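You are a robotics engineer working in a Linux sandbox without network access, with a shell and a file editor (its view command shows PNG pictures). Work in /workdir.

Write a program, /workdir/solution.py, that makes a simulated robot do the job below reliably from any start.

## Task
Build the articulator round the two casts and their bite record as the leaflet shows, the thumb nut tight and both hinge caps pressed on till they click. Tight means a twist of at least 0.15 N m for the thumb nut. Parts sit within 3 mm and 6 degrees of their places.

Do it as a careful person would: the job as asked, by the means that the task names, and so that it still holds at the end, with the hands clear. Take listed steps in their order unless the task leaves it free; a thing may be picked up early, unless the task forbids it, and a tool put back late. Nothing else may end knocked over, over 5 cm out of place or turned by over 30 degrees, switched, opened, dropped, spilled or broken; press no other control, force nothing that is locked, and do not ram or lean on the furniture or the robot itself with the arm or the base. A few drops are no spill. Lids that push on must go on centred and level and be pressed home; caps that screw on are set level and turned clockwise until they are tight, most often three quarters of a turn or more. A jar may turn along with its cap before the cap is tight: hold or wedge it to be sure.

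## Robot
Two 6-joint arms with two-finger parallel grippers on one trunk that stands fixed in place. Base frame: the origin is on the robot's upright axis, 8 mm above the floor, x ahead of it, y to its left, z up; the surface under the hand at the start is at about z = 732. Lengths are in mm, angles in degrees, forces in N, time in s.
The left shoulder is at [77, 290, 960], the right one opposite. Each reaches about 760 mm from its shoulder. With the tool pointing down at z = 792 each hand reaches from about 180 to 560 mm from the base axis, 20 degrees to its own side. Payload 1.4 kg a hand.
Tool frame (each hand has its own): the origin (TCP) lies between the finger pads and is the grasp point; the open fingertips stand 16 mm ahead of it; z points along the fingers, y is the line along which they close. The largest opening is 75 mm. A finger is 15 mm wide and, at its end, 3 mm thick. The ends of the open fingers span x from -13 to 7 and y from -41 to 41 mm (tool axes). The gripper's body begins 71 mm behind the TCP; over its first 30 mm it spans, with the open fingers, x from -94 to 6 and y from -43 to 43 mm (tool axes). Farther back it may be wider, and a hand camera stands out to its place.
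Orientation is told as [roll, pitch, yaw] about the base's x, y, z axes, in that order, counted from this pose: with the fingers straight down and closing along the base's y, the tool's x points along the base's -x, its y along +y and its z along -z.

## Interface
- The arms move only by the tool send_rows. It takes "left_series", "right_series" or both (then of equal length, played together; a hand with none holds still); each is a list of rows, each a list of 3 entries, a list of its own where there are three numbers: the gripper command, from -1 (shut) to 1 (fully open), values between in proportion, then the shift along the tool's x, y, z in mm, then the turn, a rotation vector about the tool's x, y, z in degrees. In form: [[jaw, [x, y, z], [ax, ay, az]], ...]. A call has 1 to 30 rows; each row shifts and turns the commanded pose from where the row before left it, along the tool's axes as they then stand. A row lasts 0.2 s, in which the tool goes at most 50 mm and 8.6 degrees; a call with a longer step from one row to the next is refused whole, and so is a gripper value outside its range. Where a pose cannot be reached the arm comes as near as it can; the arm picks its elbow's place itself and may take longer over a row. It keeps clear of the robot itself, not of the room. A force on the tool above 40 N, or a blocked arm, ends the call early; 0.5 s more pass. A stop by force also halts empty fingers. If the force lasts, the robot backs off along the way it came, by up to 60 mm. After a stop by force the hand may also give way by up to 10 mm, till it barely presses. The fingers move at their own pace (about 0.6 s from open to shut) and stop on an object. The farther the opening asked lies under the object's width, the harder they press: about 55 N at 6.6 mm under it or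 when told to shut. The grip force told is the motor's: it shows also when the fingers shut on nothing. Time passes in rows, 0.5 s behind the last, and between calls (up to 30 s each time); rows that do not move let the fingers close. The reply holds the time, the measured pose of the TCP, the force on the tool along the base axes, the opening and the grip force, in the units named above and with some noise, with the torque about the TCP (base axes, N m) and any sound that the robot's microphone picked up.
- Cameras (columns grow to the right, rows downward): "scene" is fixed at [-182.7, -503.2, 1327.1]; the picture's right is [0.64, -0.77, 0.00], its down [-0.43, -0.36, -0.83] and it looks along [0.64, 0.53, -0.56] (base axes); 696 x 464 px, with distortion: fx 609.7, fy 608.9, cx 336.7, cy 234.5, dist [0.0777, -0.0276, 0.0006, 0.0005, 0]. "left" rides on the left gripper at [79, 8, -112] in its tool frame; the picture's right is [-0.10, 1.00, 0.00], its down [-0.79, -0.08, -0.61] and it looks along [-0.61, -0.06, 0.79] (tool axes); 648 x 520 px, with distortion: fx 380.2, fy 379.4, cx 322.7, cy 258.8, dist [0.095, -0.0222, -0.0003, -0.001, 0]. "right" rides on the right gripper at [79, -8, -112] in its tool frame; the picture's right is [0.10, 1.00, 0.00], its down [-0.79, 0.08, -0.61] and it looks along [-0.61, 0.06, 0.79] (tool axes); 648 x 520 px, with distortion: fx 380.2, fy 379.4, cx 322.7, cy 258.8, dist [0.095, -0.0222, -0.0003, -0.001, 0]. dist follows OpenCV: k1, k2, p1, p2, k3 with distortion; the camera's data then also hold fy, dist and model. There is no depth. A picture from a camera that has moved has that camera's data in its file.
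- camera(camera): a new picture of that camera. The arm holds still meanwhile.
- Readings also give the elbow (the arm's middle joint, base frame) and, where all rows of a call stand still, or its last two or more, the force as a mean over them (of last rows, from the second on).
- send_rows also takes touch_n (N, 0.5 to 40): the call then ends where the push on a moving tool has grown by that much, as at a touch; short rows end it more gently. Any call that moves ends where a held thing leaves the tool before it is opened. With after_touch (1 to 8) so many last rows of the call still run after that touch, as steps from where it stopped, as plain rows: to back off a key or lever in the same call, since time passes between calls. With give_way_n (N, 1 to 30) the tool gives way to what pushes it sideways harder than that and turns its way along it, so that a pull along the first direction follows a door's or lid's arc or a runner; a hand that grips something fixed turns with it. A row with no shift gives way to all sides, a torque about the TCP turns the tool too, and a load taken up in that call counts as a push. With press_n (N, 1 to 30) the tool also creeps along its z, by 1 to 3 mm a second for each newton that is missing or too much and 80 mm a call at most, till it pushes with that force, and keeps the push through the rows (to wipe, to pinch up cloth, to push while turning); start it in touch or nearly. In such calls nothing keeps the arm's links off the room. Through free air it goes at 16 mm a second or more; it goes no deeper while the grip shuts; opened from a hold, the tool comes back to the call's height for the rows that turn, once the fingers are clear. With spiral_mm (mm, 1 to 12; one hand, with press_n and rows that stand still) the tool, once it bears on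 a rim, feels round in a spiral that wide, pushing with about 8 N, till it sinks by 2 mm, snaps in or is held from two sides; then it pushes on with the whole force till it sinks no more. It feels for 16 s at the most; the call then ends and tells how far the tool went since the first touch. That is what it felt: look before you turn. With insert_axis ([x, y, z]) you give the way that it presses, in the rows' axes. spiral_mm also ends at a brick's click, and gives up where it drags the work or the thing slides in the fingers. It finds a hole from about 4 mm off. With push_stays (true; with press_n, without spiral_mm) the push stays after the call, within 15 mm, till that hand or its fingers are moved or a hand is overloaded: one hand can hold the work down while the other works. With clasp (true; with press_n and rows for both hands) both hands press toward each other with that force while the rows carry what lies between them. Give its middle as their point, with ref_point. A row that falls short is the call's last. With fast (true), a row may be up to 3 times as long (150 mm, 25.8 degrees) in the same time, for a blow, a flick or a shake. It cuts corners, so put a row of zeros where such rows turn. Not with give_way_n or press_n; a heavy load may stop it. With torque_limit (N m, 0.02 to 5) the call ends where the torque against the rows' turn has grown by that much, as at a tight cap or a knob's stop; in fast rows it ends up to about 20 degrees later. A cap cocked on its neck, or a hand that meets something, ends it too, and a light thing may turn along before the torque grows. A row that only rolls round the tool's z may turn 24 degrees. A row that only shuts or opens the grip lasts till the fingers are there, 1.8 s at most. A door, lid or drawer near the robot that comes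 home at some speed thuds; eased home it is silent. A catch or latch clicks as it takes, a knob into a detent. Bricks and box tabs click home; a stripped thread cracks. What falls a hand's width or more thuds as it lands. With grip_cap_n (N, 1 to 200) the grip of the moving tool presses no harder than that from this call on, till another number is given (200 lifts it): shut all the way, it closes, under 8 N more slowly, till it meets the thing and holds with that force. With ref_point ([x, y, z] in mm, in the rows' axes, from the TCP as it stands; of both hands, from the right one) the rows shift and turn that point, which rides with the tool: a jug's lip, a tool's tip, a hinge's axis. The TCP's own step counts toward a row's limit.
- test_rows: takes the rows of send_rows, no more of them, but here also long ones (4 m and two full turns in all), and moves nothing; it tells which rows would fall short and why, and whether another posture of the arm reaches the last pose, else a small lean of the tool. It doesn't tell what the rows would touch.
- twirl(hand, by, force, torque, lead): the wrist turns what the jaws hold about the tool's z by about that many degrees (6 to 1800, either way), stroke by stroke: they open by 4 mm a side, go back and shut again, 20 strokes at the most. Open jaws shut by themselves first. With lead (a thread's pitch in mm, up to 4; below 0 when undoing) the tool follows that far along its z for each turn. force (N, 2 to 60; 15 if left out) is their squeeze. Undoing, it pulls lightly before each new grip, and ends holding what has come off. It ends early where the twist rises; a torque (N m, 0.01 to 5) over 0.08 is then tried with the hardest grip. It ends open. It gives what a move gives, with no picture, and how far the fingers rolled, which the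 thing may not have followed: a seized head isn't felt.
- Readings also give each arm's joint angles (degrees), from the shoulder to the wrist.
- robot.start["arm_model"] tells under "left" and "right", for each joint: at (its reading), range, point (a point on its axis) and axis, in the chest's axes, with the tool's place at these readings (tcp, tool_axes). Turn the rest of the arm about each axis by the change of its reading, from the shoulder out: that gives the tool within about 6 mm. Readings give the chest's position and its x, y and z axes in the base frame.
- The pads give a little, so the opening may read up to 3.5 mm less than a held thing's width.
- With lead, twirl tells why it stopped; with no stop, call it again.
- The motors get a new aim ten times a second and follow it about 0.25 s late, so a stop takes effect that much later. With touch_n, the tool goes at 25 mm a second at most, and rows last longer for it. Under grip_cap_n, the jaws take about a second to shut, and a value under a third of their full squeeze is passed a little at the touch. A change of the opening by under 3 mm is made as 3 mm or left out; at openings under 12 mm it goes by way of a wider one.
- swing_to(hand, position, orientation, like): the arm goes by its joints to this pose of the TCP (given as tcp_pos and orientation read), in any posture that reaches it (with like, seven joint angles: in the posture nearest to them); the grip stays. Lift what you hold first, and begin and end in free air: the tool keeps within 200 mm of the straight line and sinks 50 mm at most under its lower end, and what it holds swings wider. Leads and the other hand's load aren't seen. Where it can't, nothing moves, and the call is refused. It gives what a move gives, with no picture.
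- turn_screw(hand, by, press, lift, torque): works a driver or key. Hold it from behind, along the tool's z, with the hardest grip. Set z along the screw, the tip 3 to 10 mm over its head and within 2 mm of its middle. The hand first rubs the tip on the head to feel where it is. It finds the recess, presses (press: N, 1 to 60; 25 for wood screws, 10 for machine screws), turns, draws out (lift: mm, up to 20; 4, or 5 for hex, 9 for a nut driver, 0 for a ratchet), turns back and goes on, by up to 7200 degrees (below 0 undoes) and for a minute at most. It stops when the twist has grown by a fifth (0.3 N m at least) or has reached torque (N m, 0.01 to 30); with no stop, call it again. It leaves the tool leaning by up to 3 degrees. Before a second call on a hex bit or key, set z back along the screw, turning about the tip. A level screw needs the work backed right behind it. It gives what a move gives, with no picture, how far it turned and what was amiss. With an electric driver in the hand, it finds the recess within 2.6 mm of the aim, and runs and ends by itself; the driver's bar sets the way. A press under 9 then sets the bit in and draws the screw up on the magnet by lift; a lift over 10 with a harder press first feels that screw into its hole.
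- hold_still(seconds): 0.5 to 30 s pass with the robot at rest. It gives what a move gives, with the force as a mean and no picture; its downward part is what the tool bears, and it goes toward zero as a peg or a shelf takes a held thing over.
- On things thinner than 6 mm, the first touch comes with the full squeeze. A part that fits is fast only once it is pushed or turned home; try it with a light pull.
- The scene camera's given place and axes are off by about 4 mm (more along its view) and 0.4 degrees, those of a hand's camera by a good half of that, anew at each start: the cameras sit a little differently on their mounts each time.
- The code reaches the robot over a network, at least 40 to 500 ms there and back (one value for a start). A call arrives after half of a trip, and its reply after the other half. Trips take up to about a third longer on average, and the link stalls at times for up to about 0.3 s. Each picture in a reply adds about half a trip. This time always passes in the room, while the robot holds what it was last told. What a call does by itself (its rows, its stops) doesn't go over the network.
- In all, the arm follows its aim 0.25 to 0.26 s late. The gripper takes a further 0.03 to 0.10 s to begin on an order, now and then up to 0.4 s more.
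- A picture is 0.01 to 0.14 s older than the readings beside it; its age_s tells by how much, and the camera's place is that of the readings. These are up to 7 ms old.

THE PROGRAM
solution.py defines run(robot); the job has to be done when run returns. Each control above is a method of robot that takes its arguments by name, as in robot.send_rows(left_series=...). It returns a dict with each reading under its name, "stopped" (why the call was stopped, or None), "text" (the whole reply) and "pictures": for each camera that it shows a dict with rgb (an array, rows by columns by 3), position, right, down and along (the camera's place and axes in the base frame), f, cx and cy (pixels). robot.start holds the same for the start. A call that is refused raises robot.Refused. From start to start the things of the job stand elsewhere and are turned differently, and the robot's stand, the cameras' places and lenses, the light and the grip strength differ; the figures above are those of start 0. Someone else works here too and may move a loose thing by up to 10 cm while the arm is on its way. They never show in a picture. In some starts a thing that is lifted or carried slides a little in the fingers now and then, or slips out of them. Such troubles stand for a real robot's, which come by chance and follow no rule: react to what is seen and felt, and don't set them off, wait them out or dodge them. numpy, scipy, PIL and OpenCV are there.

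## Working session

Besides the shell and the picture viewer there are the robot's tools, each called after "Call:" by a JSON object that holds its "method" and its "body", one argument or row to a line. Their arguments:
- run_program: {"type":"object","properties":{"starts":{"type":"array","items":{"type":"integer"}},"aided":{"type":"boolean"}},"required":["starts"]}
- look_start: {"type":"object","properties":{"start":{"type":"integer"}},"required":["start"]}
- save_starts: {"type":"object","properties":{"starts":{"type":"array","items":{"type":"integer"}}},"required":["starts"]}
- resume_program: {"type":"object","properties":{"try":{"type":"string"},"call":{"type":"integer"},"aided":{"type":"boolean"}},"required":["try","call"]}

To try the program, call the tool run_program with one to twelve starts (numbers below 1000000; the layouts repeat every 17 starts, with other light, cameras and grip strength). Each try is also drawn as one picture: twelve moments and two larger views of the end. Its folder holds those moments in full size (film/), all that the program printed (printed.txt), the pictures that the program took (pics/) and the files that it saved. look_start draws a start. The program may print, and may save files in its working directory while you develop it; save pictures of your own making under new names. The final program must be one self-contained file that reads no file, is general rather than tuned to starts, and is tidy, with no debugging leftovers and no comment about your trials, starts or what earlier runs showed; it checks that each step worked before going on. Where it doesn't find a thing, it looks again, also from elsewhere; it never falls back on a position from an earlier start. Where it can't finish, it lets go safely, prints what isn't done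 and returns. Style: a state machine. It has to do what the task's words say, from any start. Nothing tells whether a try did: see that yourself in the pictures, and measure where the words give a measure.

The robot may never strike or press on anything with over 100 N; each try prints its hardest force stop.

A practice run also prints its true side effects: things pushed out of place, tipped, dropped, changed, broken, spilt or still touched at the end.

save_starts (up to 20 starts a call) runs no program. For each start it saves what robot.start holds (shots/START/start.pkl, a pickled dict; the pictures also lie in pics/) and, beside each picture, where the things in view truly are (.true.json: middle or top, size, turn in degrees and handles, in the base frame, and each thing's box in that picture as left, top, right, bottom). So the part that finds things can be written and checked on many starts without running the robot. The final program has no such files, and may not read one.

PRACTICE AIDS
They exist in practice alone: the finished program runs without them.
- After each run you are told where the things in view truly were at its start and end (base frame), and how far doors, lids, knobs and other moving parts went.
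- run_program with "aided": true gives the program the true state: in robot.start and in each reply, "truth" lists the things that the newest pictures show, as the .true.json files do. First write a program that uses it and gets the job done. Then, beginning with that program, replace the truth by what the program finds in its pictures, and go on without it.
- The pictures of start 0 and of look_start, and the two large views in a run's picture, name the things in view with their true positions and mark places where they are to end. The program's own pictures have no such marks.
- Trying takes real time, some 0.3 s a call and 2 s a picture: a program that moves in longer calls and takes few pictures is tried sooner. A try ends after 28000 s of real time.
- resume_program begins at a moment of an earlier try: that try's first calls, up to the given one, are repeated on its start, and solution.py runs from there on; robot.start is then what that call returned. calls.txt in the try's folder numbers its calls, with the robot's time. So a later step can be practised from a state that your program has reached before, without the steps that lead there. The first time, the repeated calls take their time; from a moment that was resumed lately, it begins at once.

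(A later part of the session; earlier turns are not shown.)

```bash
cd /workdir && ls -la . src dev runs && wc -l src/*
```

```text
.:
total 48
drwxr-xr-x  9 agent agent 4096 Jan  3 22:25 .
drwxr-xr-x 22 root  root  4096 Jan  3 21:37 ..
drwxr-xr-x  2 agent agent 4096 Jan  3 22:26 dev
drwxr-xr-x  2 agent agent 4096 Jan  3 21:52 ex5
drwxr-xr-x  2 agent agent 4096 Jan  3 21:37 pics
drwxr-xr-x 19 agent agent 4096 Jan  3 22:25 runs
drwxr-xr-x 19 agent agent 4096 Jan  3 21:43 shots
-rw-r--r--  1 agent agent 5180 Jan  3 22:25 solution.py
drwxr-xr-x  2 agent agent 4096 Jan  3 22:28 src
drwxr-xr-x  3 agent agent 4096 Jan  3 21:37 start0

dev:
total 244
drwxr-xr-x 2 agent agent   4096 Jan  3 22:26 .
drwxr-xr-x 9 agent agent   4096 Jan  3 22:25 ..
-rw-r--r-- 1 agent agent   4214 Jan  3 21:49 base0.py
-rw-r--r-- 1 agent agent   2346 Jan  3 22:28 calib.py
-rw-r--r-- 1 agent agent    918 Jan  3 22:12 closeups.py
-rw-r--r-- 1 agent agent   1860 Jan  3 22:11 fit_arm.py
-rw-r--r-- 1 agent agent   1334 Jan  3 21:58 fit_finger.py
-rw-r--r-- 1 agent agent   1943 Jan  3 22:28 fit_frame.py
-rw-r--r-- 1 agent agent   1202 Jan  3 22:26 fit_leaf.py
-rw-r--r-- 1 agent agent   5772 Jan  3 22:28 fit_parts.py
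-rw-r--r-- 1 agent agent    482 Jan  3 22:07 frameP.json
-rw-r--r-- 1 agent agent 169494 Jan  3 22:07 framefits.pkl
-rw-r--r-- 1 agent agent    287 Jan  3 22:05 lib.py
-rw-r--r-- 1 agent agent    933 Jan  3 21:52 mont.py
-rw-r--r-- 1 agent agent   2631 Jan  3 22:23 partsP.json
-rw-r--r-- 1 agent agent    595 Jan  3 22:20 plot.py
-rw-r--r-- 1 agent agent   5276 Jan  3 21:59 tools.py

runs:
total 76
drwxr-xr-x 19 agent agent 4096 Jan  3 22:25 .
drwxr-xr-x  9 agent agent 4096 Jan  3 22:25 ..
drwxr-xr-x  3 agent agent 4096 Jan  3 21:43 002_start1
drwxr-xr-x  4 agent agent 4096 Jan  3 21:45 003_start0
drwxr-xr-x  4 agent agent 4096 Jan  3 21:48 004_start0
drwxr-xr-x  4 agent agent 4096 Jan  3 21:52 005_start0
drwxr-xr-x  4 agent agent 4096 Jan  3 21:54 006_start0
drwxr-xr-x  4 agent agent 4096 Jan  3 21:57 007_start0
drwxr-xr-x  4 agent agent 4096 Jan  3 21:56 007_start1
drwxr-xr-x  4 agent agent 4096 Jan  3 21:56 007_start12
drwxr-xr-x  4 agent agent 4096 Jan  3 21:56 007_start4
drwxr-xr-x  4 agent agent 4096 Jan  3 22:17 008_start0
drwxr-xr-x  4 agent agent 4096 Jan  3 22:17 008_start1
drwxr-xr-x  4 agent agent 4096 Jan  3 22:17 008_start4
drwxr-xr-x  4 agent agent 4096 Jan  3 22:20 009_start0
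drwxr-xr-x  4 agent agent 4096 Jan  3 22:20 009_start1
drwxr-xr-x  4 agent agent 4096 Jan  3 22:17 009_start17
drwxr-xr-x  4 agent agent 4096 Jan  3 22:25 010_start0
drwxr-xr-x  4 agent agent 4096 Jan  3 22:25 011_start0

src:
total 76
drwxr-xr-x 2 agent agent  4096 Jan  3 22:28 .
drwxr-xr-x 9 agent agent  4096 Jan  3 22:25 ..
-rw-r--r-- 1 agent agent  2629 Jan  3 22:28 a_geometry.py
-rw-r--r-- 1 agent agent  5575 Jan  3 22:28 b_shape.py
-rw-r--r-- 1 agent agent  7844 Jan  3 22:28 c_parts.py
-rw-r--r-- 1 agent agent 11827 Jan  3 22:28 d_view.py
-rw-r--r-- 1 agent agent  3044 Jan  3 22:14 e_kinematics.py
-rw-r--r-- 1 agent agent  4917 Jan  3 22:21 f_belief.py
-rw-r--r-- 1 agent agent  7853 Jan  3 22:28 g_hand.py
-rw-r--r-- 1 agent agent 13542 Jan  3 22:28 h_world.py
  100 src/a_geometry.py
  126 src/b_shape.py
  172 src/c_parts.py
  228 src/d_view.py
   63 src/e_kinematics.py
  124 src/f_belief.py
  162 src/g_hand.py
  261 src/h_world.py
 1236 total
```

```bash
cd /workdir && cat src/a_geometry.py src/b_shape.py src/c_parts.py
```

```text
import functools
import itertools
from dataclasses import dataclass, replace

import cv2
import numpy as np
from scipy.spatial import ConvexHull
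from scipy.spatial.transform import Rotation

# ---------------------------------------------------------------------------
# Poses are 4 x 4 matrices in mm; angles are in degrees, twists in mm and rad
# ---------------------------------------------------------------------------

UP = np.array([0.0, 0.0, 1.0])
DOWNWARD = np.diag([-1.0, 1.0, -1.0])


def rot(axis, degrees):
    c, s = np.cos(np.radians(degrees)), np.sin(np.radians(degrees))
    if axis == "x":
        return np.array([[1, 0, 0], [0, c, -s], [0, s, c]])
    if axis == "y":
        return np.array([[c, 0, s], [0, 1, 0], [-s, 0, c]])
    return np.array([[c, -s, 0], [s, c, 0], [0, 0, 1]])


def pose(position=(0, 0, 0), rotation=None):
    out = np.eye(4)
    out[:3, 3] = position
    if rotation is not None:
        out[:3, :3] = rotation
    return out


def upright(x, y, z, yaw=0.0):
    return pose((x, y, z), rot("z", yaw))


def inverse(a):
    return pose(-a[:3, :3].T @ a[:3, 3], a[:3, :3].T)


def apply(a, points):
    return np.asarray(points, float) @ a[:3, :3].T + a[:3, 3]


def shifted(a, shift):
    return pose(a[:3, 3] + shift, a[:3, :3])


def from_twist(twist):
    return pose(twist[:3], cv2.Rodrigues(np.asarray(twist[3:], float))[0])


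def to_twist(a):
    r = a[:3, :3]
    axis = np.array([r[2, 1] - r[1, 2], r[0, 2] - r[2, 0], r[1, 0] - r[0, 1]]) / 2
    sine, cosine = np.linalg.norm(axis), (np.trace(r) - 1) / 2
    if cosine < -0.9:
        return np.r_[a[:3, 3], Rotation.from_matrix(r).as_rotvec()]
    return np.concatenate([a[:3, 3], axis * (np.arctan2(sine, cosine) / max(sine, 1e-12))])


def skew(v):
    return np.array([[0, -v[2], v[1]], [v[2], 0, -v[0]], [-v[1], v[0], 0]])


def adjoint(a):
    """Carries a twist from the frame a into the frame that a is given in."""
    out = np.zeros((6, 6))
    out[:3, :3] = out[3:, 3:] = a[:3, :3]
    out[:3, 3:] = skew(a[:3, 3]) @ a[:3, :3]
    return out


def spread(mm, degrees):
    """Covariance of a twist from its standard deviations."""
    return np.diag(np.r_[np.ones(3) * mm, np.radians(np.ones(3) * degrees)] ** 2)


def yaw_of(a):
    return np.degrees(np.arctan2(a[1, 0] - a[0, 1], a[0, 0] + a[1, 1]))


def tilt_of(a):
    return np.degrees(np.arccos(np.clip(a[2, 2], -1, 1)))


def wrap(degrees, period=360.0):
    return (degrees + period / 2) % period - period / 2


def norm(v):
    return np.linalg.norm(v, axis=-1)


def unit(v):
    return v / np.maximum(np.linalg.norm(v, axis=-1, keepdims=True), 1e-9)


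# ---------------------------------------------------------------------------
# Shapes: unions of convex solids, with the edges that a camera can see
# ---------------------------------------------------------------------------

def rectangle(x0, x1, half_y, y=0.0):
    return np.array([[x0, y - half_y], [x1, y - half_y], [x1, y + half_y], [x0, y + half_y]], float)


def circle(radius, x=0.0, y=0.0, n=32):
    angles = np.arange(n) * 2 * np.pi / n
    return np.c_[x + radius * np.cos(angles), y + radius * np.sin(angles)]


def mirrored(half):
    """An outline from its left half, given from the rear to the front."""
    return np.array(list(half) + [(x, -y) for x, y in reversed(half) if y], float)


def halfspaces(points):
    return np.unique(ConvexHull(points).equations.round(5), axis=0)


def hidden(solids, eye, points, slack=0.4):
    """Which points have one of the convex solids between them and the eye."""
    out = np.zeros(len(points), bool)
    rays = points - eye
    for planes in solids:
        start = planes[:, :3] @ eye + planes[:, 3] + slack
        rate = rays @ planes[:, :3].T
        rate[np.abs(rate) < 1e-9] = 1e-9
        t = -start / rate
        enter = np.where(rate < 0, t, 0).max(1)
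        out |= enter < np.where(rate > 0, t, 1).min(1).clip(None, 1)
    return out


class Shape:
    def __init__(self, spacing=2.0, colour=None):
        self.spacing, self.colour = spacing, colour
        self.solids, self.corners = [], []
        self.samples = np.zeros((0, 16))

    def edge(self, a, b, n1, n2, radius, crease, weight, sunk=0.0):
        """Samples of an edge between two faces, rounded off by the radius, perhaps sunk into a solid."""
        length = norm(b - a)
        count = max(1, int(round((length - 2) / self.spacing)))
        margin = min(1.0 / length, 0.5)
        along = margin + (1 - 2 * margin) * (np.arange(count) + 0.5) / count
        core = a + along[:, None] * (b - a) - radius * (n1 + n2) / (1 + n1 @ n2)
        weight *= min(1.0, length / count / self.spacing)
        rest = np.r_[(b - a) / length, n1, n2, radius, crease * weight, weight, sunk]
        self.samples = np.vstack([self.samples, np.c_[core, np.tile(rest, (count, 1))]])

    def solid(self, points):
        self.solids.append(halfspaces(points))
        self.corners.append(np.asarray(points, float))
        return self

    def prism(self, outline, z0, z1, radius=0.0, top=1.0, side=1.0, foot=1.0, crease=0.3, at=np.eye(4)):
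        """An upright prism; top, side and foot are the weights of those edges."""
        n, axes = len(outline), at[:3, :3]
        low, high = (apply(at, np.c_[outline, np.full(n, z)]) for z in (z0, z1))
        normals = np.cross(unit(np.roll(low, -1, 0) - low), axes[:, 2])
        for i in range(n):
            j = (i + 1) % n
            if top:
                self.edge(high[i], high[j], axes[:, 2], normals[i], radius, crease, top)
            if foot:
                self.edge(low[i], low[j], -axes[:, 2], normals[i], radius, crease, foot)
            if side:
                sharp = normals[i - 1] @ normals[i] < 0.9
                self.edge(low[i], high[i], normals[i - 1], normals[i], radius * sharp, crease * sharp, side)
        return self.solid(np.vstack([low, high]))

    def hole(self, outline, z, weight=0.5, sunk=0.0):
        rim = np.c_[outline, np.full(len(outline), z - sunk)]
        for a, b in zip(rim, np.roll(rim, -1, 0)):
            self.edge(a, b, UP, np.cross(UP, unit(b - a)), 0.0, 1.0, weight, sunk)
        return self

    def contour(self, points, outward, toward, weight=1.0):
        """A line that is an outline for any eye lying roughly in the direction toward."""
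            side = unit(np.cross(b - a, toward))
            side *= np.sign(side @ outward)
            front = unit(np.cross(side, b - a))
            self.edge(a, b, unit(front + 0.1 * side), unit(0.1 * side - front), 0.0, 0.0, weight)
        return self

    def box(self):
        corners = np.vstack(self.corners)
        return np.array([corners.min(0), corners.max(0)])

    @property
    def middle(self):
        return self.box.mean(0)

    def radius(self):
        return norm(np.vstack(self.corners) - self.middle).max()

    def skin(self):
        """Some points all over the shape."""
        points = np.vstack(self.corners + [self.samples[:, :3]])
        return points[np.unique(np.round(points / 8), axis=0, return_index=True)[1]]

    def seen_from(self, eye):
        """Points, outward directions and weights of the edges seen from the eye."""
        s = self.samples
        to_eye = unit(eye - s[:, :3])
        facing1, facing2 = (s[:, 6:9] * to_eye).sum(1), (s[:, 9:12] * to_eye).sum(1)
        contour = facing1 * facing2 < 0
        weight = np.where(contour, s[:, 14], s[:, 13] * (np.minimum(facing1, facing2) > 0.2))
        keep = weight > 0
        s, to_eye, contour, weight = s[keep], to_eye[keep], contour[keep], weight[keep]
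        middle = unit(s[:, 6:9] + s[:, 9:12])
        across = unit(np.cross(s[:, 3:6], to_eye))
        across *= np.where((across * middle).sum(1) < 0, -1, 1)[:, None]
        points = s[:, :3] + s[:, 12:13] * np.where(contour[:, None], across, middle)
        lifted = points + (0.3 + 0.5 * s[:, 12:13]) * middle + 1.5 * to_eye + s[:, 15:] * UP
        keep = ~hidden(self.solids, eye, lifted, 0.05)
        return points[keep], s[keep, 3:6], across[keep], weight[keep], contour[keep]


# ---------------------------------------------------------------------------
# The gripper
# ---------------------------------------------------------------------------

FINGER_OUTER = np.array([(6.0, 2.8, 14.3), (6.16, 7.53, -12.72), (6.4, 23.14, -50.6)])
FINGER_INNER = np.array([(5.4, 0.03, 14.46), (-5.13, 0.0, 14.52), (-18.7, 0.08, -0.82), (-45.8, 1.96, -30.6)])
FINGER_SECTIONS = ((15, -5.3, 0, 2.8), (-13, -30, 0.5, 7.5), (-55, -69, 2, 25), (-70, -84, 2, 25))


def finger_outlines(gap):
    shape = Shape(1.5)
    for side in (1, -1):
        outer, inner = ((line + [0, gap / 2, 0]) * [1, side, 1] for line in (FINGER_OUTER, FINGER_INNER))
        toward = unit(np.array([79, -side * gap / 2, -100.0]))
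        tip = np.array([outer[0] + [0, 0.6 * side, 0.58], inner[0] + [0, -0.6 * side, 0.58]])
        shape.contour(outer, [0, side, 0], toward).contour(tip, UP, toward, 3).contour(inner, [0, -side, 0], toward)
    return shape


@functools.lru_cache(maxsize=None)
def gripper_shape(gap):
    shape = Shape()
    for side in (1, -1):
        for pair in zip(FINGER_SECTIONS, FINGER_SECTIONS[1:]):
            shape.solid([(x, side * (gap / 2 + y), z) for z, back, *ys in pair for x in (6.2, back) for y in ys])
    return shape.solid(list(itertools.product((-94, 6), (-50, 50), (-100, -67))))


# ---------------------------------------------------------------------------
# The parts. Each has its origin under its middle, x toward the hinge, z up
# ---------------------------------------------------------------------------

CAST = mirrored([(28.5, 29), (-1.5, 29), (-22.5, 19), (-28.5, 0)])
TEETH_OUTSIDE = mirrored([(18, 26.9), (0, 23.2), (-14, 17.7), (-20.7, 8), (-22.3, 0)])
TEETH_INSIDE = mirrored([(17, 15), (0, 11), (-10, 8), (-15, 4), (-17, 0)])
UNSEEN = dict(top=0, side=0, foot=0)


def frame_shape():
    shape = Shape(3).prism(rectangle(47.6, 84, 74), 3.2, 28, 1.9, foot=0.7)
    shape.prism(rectangle(-30, 48.6, 36), 3.2, 18.3, 1.9, foot=0.7)
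    shape.prism(rectangle(-84, -29, 20), 3.2, 18.4, 1.9, foot=0.7)
    shape.hole(rectangle(-12.3, 29.3, 16.45), 18.3, 0.3, 1.6).hole(circle(9.7, -63.1), 18.4, 0.3, 1.7)
    for y in (55.1, -55.1):
        shape.hole(rectangle(57.5, 74.1, 6.5, y), 28, 0.3, 1.5)
    return shape


def incisal_table_shape():
    shape = Shape().prism(circle(15), 7, 22, 1).prism(circle(9, n=12), 0, 7, **UNSEEN)
    return shape.hole(circle(7.9), 22, 0.3).hole(circle(4.9), 22, 0.3, 3.2)


def plate_shape():
    shape = Shape(2, "blue").prism(rectangle(-27, 27, 27), 8, 20, 1.7).prism(rectangle(-20, 20, 16), 0, 8, **UNSEEN)
    return shape.hole(rectangle(-18.7, 18.7, 14.5), 20, 0.3, 1.8)


def lower_cast_shape():
    shape = Shape(2, "yellow").prism(CAST, 8, 23.4, 0.5, crease=0.5).prism(rectangle(-18, 18, 14), 0, 8, **UNSEEN)
    for a, b, c, d in zip(TEETH_OUTSIDE, TEETH_OUTSIDE[1:], TEETH_INSIDE, TEETH_INSIDE[1:]):
        shape.solid([(*corner, z) for corner in (a, b, c, d) for z in (23.4, 39.1)])
        a, b = np.r_[a, 39.1], np.r_[b, 39.1]
        shape.edge(a, b, UP, np.cross(unit(b - a), UP), 2.6, 0, 0.3)
    return shape


def record_shape():
    outline = mirrored([(24, 31.4), (-0.3, 27.1), (-17, 18.2), (-23.9, 7.3)])
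    return Shape(2, "purple").prism(outline, 0, 11, 0.1, crease=0.2)


def upper_cast_shape():
    shape = Shape(2, "green").prism(CAST, 16.5, 36, 0.5, crease=0.5).prism(TEETH_OUTSIDE, 0, 16.5, **UNSEEN)
    shape.prism(circle(2.95, 0.6, n=16), 46, 59.6, foot=0, top=0.3, side=0.3)
    return shape.prism(circle(3, 19.6, n=16), 41.6, 42.6, foot=0, side=0, top=0.2, crease=1)


def post_shape():
    shape = Shape().prism(rectangle(-11, 11, 9), 20, 96, 1.3, crease=0.5, foot=0.5)
    shape.prism(rectangle(-8, 8, 6), 0, 20, 0.5, top=0, side=0.5, foot=0.3)
    angles = np.linspace(-1.05, 1.05, 8)
    for side in (1, -1):
        shape.prism(side * 9 * np.c_[np.cos(angles), np.sin(angles)], 96, 112, foot=0, top=0.3, side=0.6)
    return shape


def arm_shape():
    shape = Shape().prism(rectangle(-75, 60, 13), 0.6, 12, 1.6, foot=0.5, crease=0.5)
    shape.prism(rectangle(59.2, 75, 45), 0, 12, 1.6, foot=0.5, crease=0.5)
    for ends in ((45, 67), (-67, -45)):
        shape.prism(circle(3.8, n=16), *ends, top=0.3, side=0.3, foot=0.3, crease=0, at=pose((67, 0, 6), rot("x", -90)))
    for radius, x in ((3.85, 29), (3.85, 10), (4.5, -61.7)):
        shape.hole(circle(radius, x, n=16), 12, 1.5)
    return shape


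def pin_shape():
    shape = Shape().prism(circle(8.9), 94, 114, 0.8, crease=0)
    return shape.prism(circle(4, n=16), 0, 95, top=0, foot=0, side=0.7)


def leaflet_shape():
    board = pose((-96, 0, 2), rot("y", -60))
    shape = Shape(8).prism(rectangle(0, 297, 210), -3.5, 0, crease=0, at=board)
    lines = [[(x, -201, 0), (x, 201, 0)] for x in (7.5, 93, 180, 266.5)]
    lines += [[(7.5, y, 0), (266.5, y, 0)] for y in (-201, -101, 0, 101, 201)]
    for line in lines:
        shape.contour(apply(board, line), [1, 1, 1], board[:3, 2], 0.5)
    return shape.prism(rectangle(-90, 96, 200), 0, 3, **UNSEEN)


@dataclass(frozen=True)
class Grip:
    """The fingers close across the part, turned by yaw, at x, with their tips at the height low."""
    width: float
    low: float
    x: float = 0.0
    yaw: float = 0.0
    cost: float = 0.0


def both_ways(*grips):
    return tuple(replace(grip, yaw=grip.yaw + turn) for grip in grips for turn in (0, 180))


@dataclass(frozen=True, eq=False)
class Kind:
    shape: Shape
    colour: str = None
    period: float = 360.0       # the turn after which it looks the same; ROUND for any turn
    grips: tuple = ()
    squeeze: float = 25.0       # N
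    mouth: float = 8.0          # how far above its seat it first meets what takes it
    lead: tuple = (0, 0, 0)     # the point of it that goes in first


ROUND = 15.0
FRAME = Kind(frame_shape(), "black")
LEAFLET = Kind(leaflet_shape())
STAND = Kind(Shape(3, "wood").prism(rectangle(-25, 25, 75), 0.2, 30, 1.5), "wood", 180)
INCISAL_TABLE = Kind(incisal_table_shape(), "white", ROUND, (Grip(30, 10),), mouth=7)
PLATE = Kind(plate_shape(), "blue", 180, (Grip(54, 10.5), Grip(54, 10.5, yaw=90, cost=0.3)))
LOWER_CAST = Kind(lower_cast_shape(), "yellow", 360, both_ways(Grip(58, 11, x=7), Grip(57, 11, yaw=90, cost=1)), 35)
RECORD = Kind(record_shape(), "purple", 360, both_ways(Grip(48, 2.2, yaw=90), Grip(59, 2.2, x=8, cost=1)), 15, 3.5)
UPPER_CAST = Kind(upper_cast_shape(), "green", 360,
                  both_ways(Grip(58, 20, x=7), Grip(57, 20, yaw=90, cost=1)), 35, 3.5)
POST = Kind(post_shape(), None, 180, (Grip(18, 72), Grip(22, 72, yaw=90)), 40, 20)
ARM = Kind(arm_shape(), None, 360, both_ways(Grip(26, 2.5, x=19)), 50, 24, (10, 0, 0))
NUT = Kind(Shape(2, "brass").prism(circle(12.25), -0.6, 14.4, 1.1, crease=0).hole(circle(3.3, n=16), 14.2, 1),
           "brass", ROUND, (Grip(24, 3),), 25, 12)
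CAP = Kind(Shape(2, "red").prism(circle(13.9), 0, 14.9, 0.6, crease=0), "red", ROUND, (Grip(27, 3.5),), 30, 8)
PIN = Kind(pin_shape(), None, ROUND, (Grip(18, 97),), 35, 92)

# The leaflet's steps: each part's name and kind, its seat on the frame, and what it goes onto.
STEPS = (
    ("incisal table", INCISAL_TABLE, (-63, 0, 11), "frame"),
    ("mounting plate", PLATE, (8.5, 0, 10), "frame"),
    ("lower cast", LOWER_CAST, (8.5, 0, 22), "mounting plate"),
    ("bite record", RECORD, (7, 0, 58.5), "lower cast"),
    ("upper cast", UPPER_CAST, (8.5, 0, 66), "bite record"),
    ("left post", POST, (66, 55, 8), "frame"),
    ("right post", POST, (66, -55, 8), "frame"),
    ("arm", ARM, (-1, 0, 102), "upper cast"),
    ("thumb nut", NUT, (9, 0, 114), "upper cast"),
    ("left cap", CAP, (66, 55, 114), "left post"),
    ("right cap", CAP, (66, -55, 114), "right post"),
    ("incisal pin", PIN, (-63, 0, 22), "arm"),
)
IN_STAND = {"left post": (0, 50, 10), "right post": (0, -50, 10), "incisal pin": (0, 0, 5)}
```

```bash
cd /workdir && cat src/d_view.py src/e_kinematics.py src/f_belief.py
```

```text
# ---------------------------------------------------------------------------
# Pictures, and fitting a shape's edges to them
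# ---------------------------------------------------------------------------

HUES = {"blue": (220, 16, 0.45, 1), "yellow": (42, 12, 0.33, 0.66), "purple": (288, 24, 0.33, 1),
        "green": (122, 38, 0.15, 0.5), "red": (3, 12, 0.5, 1), "brass": (40, 12, 0.62, 1), "wood": (29, 8, 0.38, 0.7)}
VIVID = (2.2 * np.eye(3) - 1.2 / 3).astype(np.float32)
EDGE_VARIANCE = 4.0
SEARCH_PAD = 100


def ramp(values, zero, one):
    return np.clip((values - zero) / (one - zero), 0, 1)


def padded(image, value):
    return cv2.copyMakeBorder(image, *[SEARCH_PAD] * 4, cv2.BORDER_CONSTANT, value=value)


def edge_maps(image):
    """How clearly an edge runs through each pixel, for eight directions."""
    smooth = cv2.GaussianBlur(cv2.transform(image, VIVID), (0, 0), 0.8)
    total = np.ones((1, 3))
    dx, dy = (cv2.Sobel(smooth, cv2.CV_32F, *d) for d in ((1, 0), (0, 1)))
    xx, xy, yy = (cv2.transform(product, total) for product in (dx * dx, dx * dy, dy * dy))
    strength = xx + yy + 3 * (16 + 0.027 * cv2.transform(smooth, total)) ** 2
    cosine, sine, maps = (xx - yy) / strength, 2 * xy / strength, []
    for angle in np.arange(8) * np.pi / 4:
        aligned = np.maximum(cv2.addWeighted(cosine, np.cos(angle), sine, np.sin(angle), 0), 0)
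        maps.append(padded(cv2.blur(cv2.dilate(aligned * aligned * aligned, np.ones((3, 3))), (3, 3)), 0.2))
    return maps


def direction_bins(normals):
    return np.round(np.arctan2(normals[:, 1], normals[:, 0]) / np.pi * 8).astype(int) % 8


class View:
    """One picture. All points are in the camera's own axes."""

    def __init__(self, picture):
        self.rgb = np.ascontiguousarray(picture["rgb"])
        self.height, self.width = self.rgb.shape[:2]
        self.focal = np.array([picture["f"], picture.get("fy", picture["f"])])
        self.centre = np.array([picture["cx"], picture["cy"]])
        self.dist = np.array(picture.get("dist", np.zeros(5)), float)
        axes = np.column_stack([picture[k] for k in ("right", "down", "along")])
        self.told = pose(picture["position"], Rotation.from_matrix(axes).as_matrix())
        self.image = cv2.GaussianBlur(self.rgb.astype(np.float32), (0, 0), 0.6)
        self.colours = {}

    def tones(self):
        """Hue, saturation and brightness, with the bench as the neutral colour of brightness 1."""
        pixels = self.image[::6, ::6].reshape(-1, 3)
        plain = pixels[(pixels.min(1) > 0.75 * pixels.max(1)) & (pixels[:, 1] > 0.6 * np.percentile(pixels, 85))]
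        bench = np.median(plain if len(plain) > 50 else pixels, 0) + 1
        return cv2.split(cv2.cvtColor(cv2.GaussianBlur(self.image, (0, 0), 0.6) / bench, cv2.COLOR_RGB2HSV))

    def colour(self, name):
        """How well each pixel matches a colour, from 0 to 1."""
        if name not in self.colours:
            hue, saturation, brightness = self.tones
            if name == "black":
                match = ramp(brightness, 0.6, 0.4) * ramp(saturation * brightness, 0.16, 0.08)
            elif name == "white":
                match = ramp(brightness, 1.0, 1.3) * ramp(saturation, 0.35, 0.25)
            else:
                middle, width, least, most = HUES[name]
                match = (ramp(np.abs(wrap(hue - middle)), 1.5 * width, 0.7 * width) * ramp(brightness, 0.15, 0.3)
                         * ramp(saturation, 0.6 * least, least) * ramp(saturation, most + 0.12, most))
            self.colours[name] = match.astype(np.float32)
        return self.colours[name]

    def edges(self):
        return edge_maps(self.image)

    def project(self, points):
        x, y = (points[..., i] / np.maximum(points[..., 2], 1.0) for i in (0, 1))
        k1, k2, p1, p2 = self.dist[:4]
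        r2 = np.minimum(x * x + y * y, 2.0)
        gain = 1 + k1 * r2 + k2 * r2 * r2
        return np.stack([x * gain + 2 * p1 * x * y + p2 * (r2 + 2 * x * x),
                         y * gain + p1 * (r2 + 2 * y * y) + 2 * p2 * x * y], -1) * self.focal + self.centre

    def rays(self, pixels):
        flat = ((np.asarray(pixels, float) - self.centre) / self.focal).reshape(-1, 1, 2)
        flat = cv2.undistortPoints(flat, np.eye(3), self.dist).reshape(-1, 2)
        return unit(np.c_[flat, np.ones(len(flat))])

    def inside(self, pixels, margin=4):
        return ((pixels > margin) & (pixels < np.array([self.width, self.height]) - 1 - margin)).all(-1)

    def sample(self, pixels, image=None):
        image = self.image if image is None else image
        return cv2.remap(image, pixels.astype(np.float32), None, cv2.INTER_LINEAR, borderMode=cv2.BORDER_REPLICATE)


class Outline:
    """The edges of a shape as they should show in a view, and the steps of colour found across them."""

    def __init__(self, view, shape, at, screens=(), reach=6):
        points, tangents, outward, weight, contour = shape.seen_from(inverse(at)[:3, 3])
        placed = apply(at, points)
        self.whole = weight[contour].sum()
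        keep = view.inside(view.project(placed)) & (placed[:, 2] > 20)
        beside = placed + 0.008 * placed[:, 2:] * (outward @ at[:3, :3].T)
        tested = np.vstack([placed - 1.5 * unit(placed), beside - 3.5 * unit(beside)])
        keep &= ~hidden(screens, np.zeros(3), tested).reshape(2, -1).any(0)
        self.view, self.points, self.weight, self.contour = view, points[keep], weight[keep], contour[keep]
        self.pixels = view.project(placed[keep])
        along = view.project(apply(at, self.points + 0.5 * tangents[keep])) - self.pixels
        self.normals = unit(along)[:, ::-1] * [1, -1]
        out = view.project(apply(at, self.points + 0.5 * outward[keep])) - self.pixels
        self.normals *= np.where((self.normals * out).sum(1) < 0, -1, 1)[:, None]
        self.length = norm(along) * 2 * shape.spacing
        if reach and len(self.points) > 8:
            self.find_steps(unit(along), reach, shape.colour)

    def find_steps(self, along, reach, colour):
        offsets = np.arange(-reach - 2, reach + 2.01, 0.5)
        line = self.pixels[:, None] + offsets[:, None] * self.normals[:, None]
        profile = sum(self.view.sample(line + k * along[:, None]) for k in (-1.5, 0, 1.5)) / 3
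        step = norm((profile[:, 4:] - profile[:, :-4]) @ VIVID)
        before, here, after = step[:, :-2], step[:, 1:-1], step[:, 2:]
        peak = (here >= before) & (here > after)
        where = offsets[3:-3] + 0.25 * (after - before) / np.maximum(2 * here - before - after, 1e-6)
        contrast = here / (5.0 + 0.02 * profile[:, 3:-3].mean(2))
        strength = np.where(peak, np.clip(contrast - 0.8, 0, None), 0)
        if colour:
            match = self.view.sample(line, self.view.colour(colour))
            change = np.abs(match[:, 6:] - match[:, :-6])
            strength[self.contour] *= (0.1 + 1.5 * change).clip(0, 1)[self.contour]
        best = np.argsort(-strength, 1)[:, :4]
        self.strength = np.take_along_axis(strength, best, 1)
        self.steps = np.where(self.strength > 0, np.take_along_axis(where, best, 1), 99.0)

    def misses(self, at, scale):
        """For each sample the distance in pixels to its likeliest step, and how clear that step is."""
        moved = ((self.view.project(apply(at, self.points)) - self.pixels) * self.normals).sum(1)
        miss = self.steps - moved[:, None]
        best = np.argmax(np.sqrt(self.strength) / (1 + (miss / (1.0 + scale)) ** 2) ** 2, 1)[:, None]
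        strength = np.take_along_axis(self.strength, best, 1)[:, 0]
        return np.take_along_axis(miss, best, 1)[:, 0], strength ** 2 / (strength ** 2 + 1.0)

    def slopes(self, at):
        """Pixels that each sample moves along its normal per unit twist of the shape."""
        placed = apply(at, self.points)
        here = self.view.project(placed)
        slope = np.stack([((self.view.project(placed + 0.1 * at[:3, i]) - here) * self.normals).sum(1) / 0.1
                          for i in range(3)], 1)
        return np.c_[slope, np.cross(self.points, slope)]


class Fit:
    """A shape's pose in a view, from a guess and that guess's covariance (a twist in the shape's axes)."""

    def __init__(self, view, shape, guess, doubt, screens=(), reach=6, start=None):
        self.at = guess if start is None else start
        self.score, self.seen, self.information, self.pull = 0.0, 0.0, np.zeros((6, 6)), np.zeros(6)
        prior = np.linalg.inv(doubt)
        scale = reach / 2
        while True:
            self.outline = outline = Outline(view, shape, self.at, screens, max(3, round(2 * scale)))
            if len(outline.points) <= 8:
                self.score = self.seen = 0.0
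                return
            slopes = outline.slopes(self.at)
            last = scale < 0.8
            for _ in range(5):
                miss, clear = outline.misses(self.at, scale)
                weight = outline.weight * clear * np.minimum(outline.length, 6) / EDGE_VARIANCE
                weight = weight / (1 + (miss / (1.5 * scale)) ** 2) ** 2
                self.information, pull = slopes.T @ (weight[:, None] * slopes), slopes.T @ (weight * miss)
                trust = min(1.0, 1.0 / scale ** 2)
                step = np.linalg.solve(trust * self.information + prior,
                                       trust * pull - prior @ to_twist(inverse(guess) @ self.at))
                self.at = self.at @ from_twist(step)
                self.pull = pull - self.information @ step
                scale = max(0.7, scale * 0.85)
            if last:
                break
        miss, clear = outline.misses(self.at, scale)
        share = outline.weight * outline.contour
        self.seen = share.sum() / outline.whole
        self.score = (share * clear * (np.abs(miss) < 1.3)).sum() / max(share.sum(), 1e-6)


def screens_of(shape, at):
    """A shape's solids in the axes that its pose is given in."""
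    back = inverse(at)
    return [planes @ back for planes in shape.solids]


def search(view, shape, guesses, screens=(), reach=24, colour=None, keep=1):
    """Slides each guess over the picture; gives the best (score, pose) by edges and by colour."""
    maps, pad, found = view.edges, SEARCH_PAD, []
    if colour is not None:
        colour = padded(view.colour(colour), 0.3)
    shifts = np.arange(-reach, reach + 1, 2)
    penalty = 0.05 * (shifts[:, None] ** 2 + shifts ** 2) / reach ** 2

    def window(image, pixel):
        x, y = pixel
        return image[y - reach:y + reach + 1:2, x - reach:x + reach + 1:2]

    for guess in guesses:
        outline = Outline(view, shape, guess, screens, None)
        chosen = np.flatnonzero(outline.contour)
        if len(chosen) < 10:
            continue
        chosen = chosen[::max(1, len(chosen) // 90)]
        pixels, normals, weight = outline.pixels[chosen] + pad, outline.normals[chosen], outline.weight[chosen]
        bins = direction_bins(normals)
        score = sum(w * window(maps[b], p) for w, b, p in zip(weight, bins, np.round(pixels).astype(int)))
        if colour is not None:
            inner, outer = (np.round(pixels + k * normals).astype(int) for k in (-3, 3))
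            score = 0.5 * score + sum(w * (0.5 * window(colour, a) - 0.25 * window(colour, b))
                                      for w, a, b in zip(weight, inner, outer))
        score = score / weight.sum() - penalty
        row, column = np.unravel_index(np.argmax(score), score.shape)
        middle = pixels.mean(0) - pad
        before, after = view.rays([middle, middle + [shifts[column], shifts[row]]])
        found.append((float(score[row, column]), from_twist(np.r_[0, 0, 0, np.cross(before, after)]) @ guess))
    return sorted(found, key=lambda item: -item[0])[:keep]


# ---------------------------------------------------------------------------
# The arms' kinematics
# ---------------------------------------------------------------------------

SIDE = {"left": 1, "right": -1}
SHOULDER = np.array([60.0, 300.0, 960.0])
SHOULDER_OFFSET, UPPER_ARM, FOREARM, ELBOW_OFFSET, WRIST = 20.0, 264.0, 245.0, 60.0, 74.0
TOOL = np.array([44.0, 0.0, 166.3])
JOINT_LOW = np.array([-140, -20, 24, -84, 8, -114])
JOINT_HIGH = np.array([160, 112, 150, 84, 172, 114])


def chain(hand, joints):
    """A point on each joint's axis, the axes, and the tool's pose."""
    side = SIDE[hand]
    turned = rot("z", -side * joints[0])
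    upper, fore, wrist = (turned @ rot("y", angle) for angle in np.cumsum(joints[1:4]))
    tool = wrist @ rot("x", -side * (joints[4] - 90)) @ rot("z", -side * joints[5])
    points = np.cumsum([SHOULDER * [1, side, 1], SHOULDER_OFFSET * turned[:, 0], UPPER_ARM * upper[:, 2],
                        fore @ [-ELBOW_OFFSET, 0, FOREARM], WRIST * wrist[:, 2], np.zeros(3)], 0)
    axes = np.array([-side * UP, *[turned[:, 1]] * 3, -side * wrist[:, 0], -side * tool[:, 2]])
    return points, axes, pose(points[5] + tool @ TOOL, tool)


def forward(hand, joints):
    return chain(hand, joints)[2]


def backward(hand, tool):
    """The joint angles for a pose of the tool; out of reach, the elbow comes out past its limit."""
    side = SIDE[hand]
    x, y, z = tool[:3, 3] - tool[:3, :3] @ TOOL - SHOULDER * [1, side, 1]
    heading = np.arctan2(y, x)
    local = rot("z", -np.degrees(heading)) @ tool[:3, :3]
    pitch = np.arctan2(local[0, 2], local[2, 2]) % (2 * np.pi)
    out, up = np.hypot(x, y) - SHOULDER_OFFSET - WRIST * np.sin(pitch), z - WRIST * np.cos(pitch)
    fore = np.hypot(FOREARM, ELBOW_OFFSET)
    bend = np.arccos(min(1.0, max(-1.0, (out ** 2 + up ** 2 - UPPER_ARM ** 2 - fore ** 2) / (2 * UPPER_ARM * fore))))
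    shoulder = np.arctan2(out, up) - np.arctan2(fore * np.sin(bend), UPPER_ARM + fore * np.cos(bend))
    elbow = bend + np.arctan2(ELBOW_OFFSET, FOREARM)
    return np.degrees([-side * heading, shoulder, elbow, pitch - shoulder - elbow,
                       np.pi / 2 + side * np.arcsin(min(1.0, max(-1.0, local[1, 2]))),
                       -side * np.arctan2(local[1, 0], local[1, 1])])


def leeway(joints):
    return min((joints - JOINT_LOW).min(), (JOINT_HIGH - joints).min())


def levers(joints):
    """How much of the arm's own weight bends each joint, roughly from -1 to 1."""
    upper, fore, wrist = np.radians(np.cumsum(joints[1:4]))
    beyond_elbow = FOREARM * np.sin(fore) - ELBOW_OFFSET * np.cos(fore) + WRIST * np.sin(wrist)
    return np.array([0, (1.3 * UPPER_ARM * np.sin(upper) + beyond_elbow) / 500, beyond_elbow / 250, np.sin(wrist),
                     np.cos(np.radians(joints[4])) * np.cos(wrist), 0])


def joint_torques(hand, joints, force, point):
    """N m at each joint for the tool to exert a force at a point."""
    points, axes, _ = chain(hand, joints)
    return (np.cross(point - points, force) * axes).sum(1) / 1000


# ---------------------------------------------------------------------------
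# What is known: one Kalman filter over the arms' errors and all poses
# ---------------------------------------------------------------------------

class Belief:
    def __init__(self):
        self.slots, self.doubt = {}, np.zeros((0, 0))

    def loosen(self, node, doubt, keep=0.0):
        """Forgets what is known of a node but for the share keep, and adds the doubt."""
        if node not in self.slots:
            self.slots[node] = slice(len(self.doubt), len(self.doubt) + len(doubt))
            self.doubt = np.pad(self.doubt, (0, len(doubt)))
        slot = self.slots[node]
        self.doubt[slot] *= keep
        self.doubt[:, slot] *= keep
        self.doubt[slot, slot] += doubt

    def relation(self, observer, node):
        """The node's pose in the observer's axes, and its slopes with respect to all errors."""
        slopes = np.zeros((6, len(self.doubt)))
        for sign, end in ((1, node), (-1, observer)):
            for link, slope in end.slopes():
                slopes[:, self.slots[link]] += sign * slope
        placed = node.placed
        return inverse(observer.placed) @ placed, adjoint(inverse(placed)) @ slopes

    def expect(self, observer, node):
        at, slopes = self.relation(observer, node)
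        return at, slopes @ self.doubt @ slopes.T

    def learn(self, observer, node, at, information, pull=0.0, floor=0.0):
        total = np.zeros(len(self.doubt))
        for _ in range(2):
            expected, slopes = self.relation(observer, node)
            shared = self.doubt @ slopes.T
            gain = shared @ np.linalg.inv(np.eye(6) + information @ (slopes @ shared + floor))
            step = gain @ (information @ (to_twist(inverse(expected) @ at) + slopes @ total) + pull) - total
            for link, slot in self.slots.items():
                link.correct(step[slot])
            total += step
        self.doubt -= gain @ information @ shared.T
        self.doubt = (self.doubt + self.doubt.T) / 2


class Node:
    """A pose that rides on a parent's pose."""

    def __init__(self, belief, parent, rest, doubt):
        self.belief = belief
        self.attach(parent, rest, doubt)

    def attach(self, parent, rest, doubt):
        self.parent, self.rest = parent, rest
        self.belief.loosen(self, doubt)

    @property
    def placed(self):
        return self.parent.placed @ self.rest if self.parent else self.rest

    def slopes(self):
        return [(self, adjoint(self.placed))] + (self.parent.slopes() if self.parent else [])

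    def correct(self, step):
        self.rest = self.rest @ from_twist(step)


class Errors:
    def __init__(self, belief, values, deviations):
        self.values = np.array(values, float)
        belief.loosen(self, np.diag(np.square(deviations)))

    def correct(self, step):
        self.values += step


JOINT_OFFSET = (0.6, 0.6, 0.8, 2.5, 2.5, 3.0)
JOINT_SAG = np.array([0, 0.2, 0, 0.3, 0, 0])
JOINT_PLAY = np.array([0.12, 0.05, 0.02, 0.03, 0.08, 0.05])
JOINT_WOBBLE = np.array([0.07, 0.08, 0.1, 0.15, 0.15, 0.2])


class Linkage:
    """Where an arm's tool truly is, from the motors' readings."""

    def __init__(self, belief, hand, joints):
        self.belief, self.hand, self.joints, self.play = belief, hand, joints, np.zeros(6)
        self.base = Errors(belief, np.zeros(3), np.full(3, 8.0))
        self.offset = Errors(belief, np.zeros(6), JOINT_OFFSET)
        self.sag = Errors(belief, JOINT_SAG, np.full(6, 0.3))
        self.wobble = Errors(belief, np.zeros(6), JOINT_WOBBLE)

    def follow(self, joints):
        step = joints - self.joints
        self.joints, self.play = joints, np.clip(self.play - step, -JOINT_PLAY, JOINT_PLAY)
        keep = 0.97 * np.exp(-np.abs(step).sum() / 40)
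        self.wobble.values *= keep
        self.belief.loosen(self.wobble, np.diag(JOINT_WOBBLE ** 2) * (1 - keep ** 2), keep)

    def error(self, joints):
        return self.offset.values + self.sag.values * levers(joints) + self.wobble.values + self.play

    def tool_at(self, joints):
        return shifted(forward(self.hand, joints + self.error(joints)), self.base.values)

    def joints_for(self, tool):
        joints = backward(self.hand, shifted(tool, -self.base.values))
        return joints - self.error(joints - self.offset.values)

    @property
    def placed(self):
        return self.tool_at(self.joints)

    def twists(self, joints):
        """The tool's twist in the base's axes for a degree of each joint."""
        points, axes, _ = chain(self.hand, joints + self.error(joints))
        return np.radians(np.c_[np.cross(points + self.base.values, axes), axes].T)

    def slopes(self):
        twists = self.twists(self.joints)
        return [(self.base, np.eye(6, 3)), (self.offset, twists), (self.wobble, twists),
                (self.sag, twists * levers(self.joints))]
```

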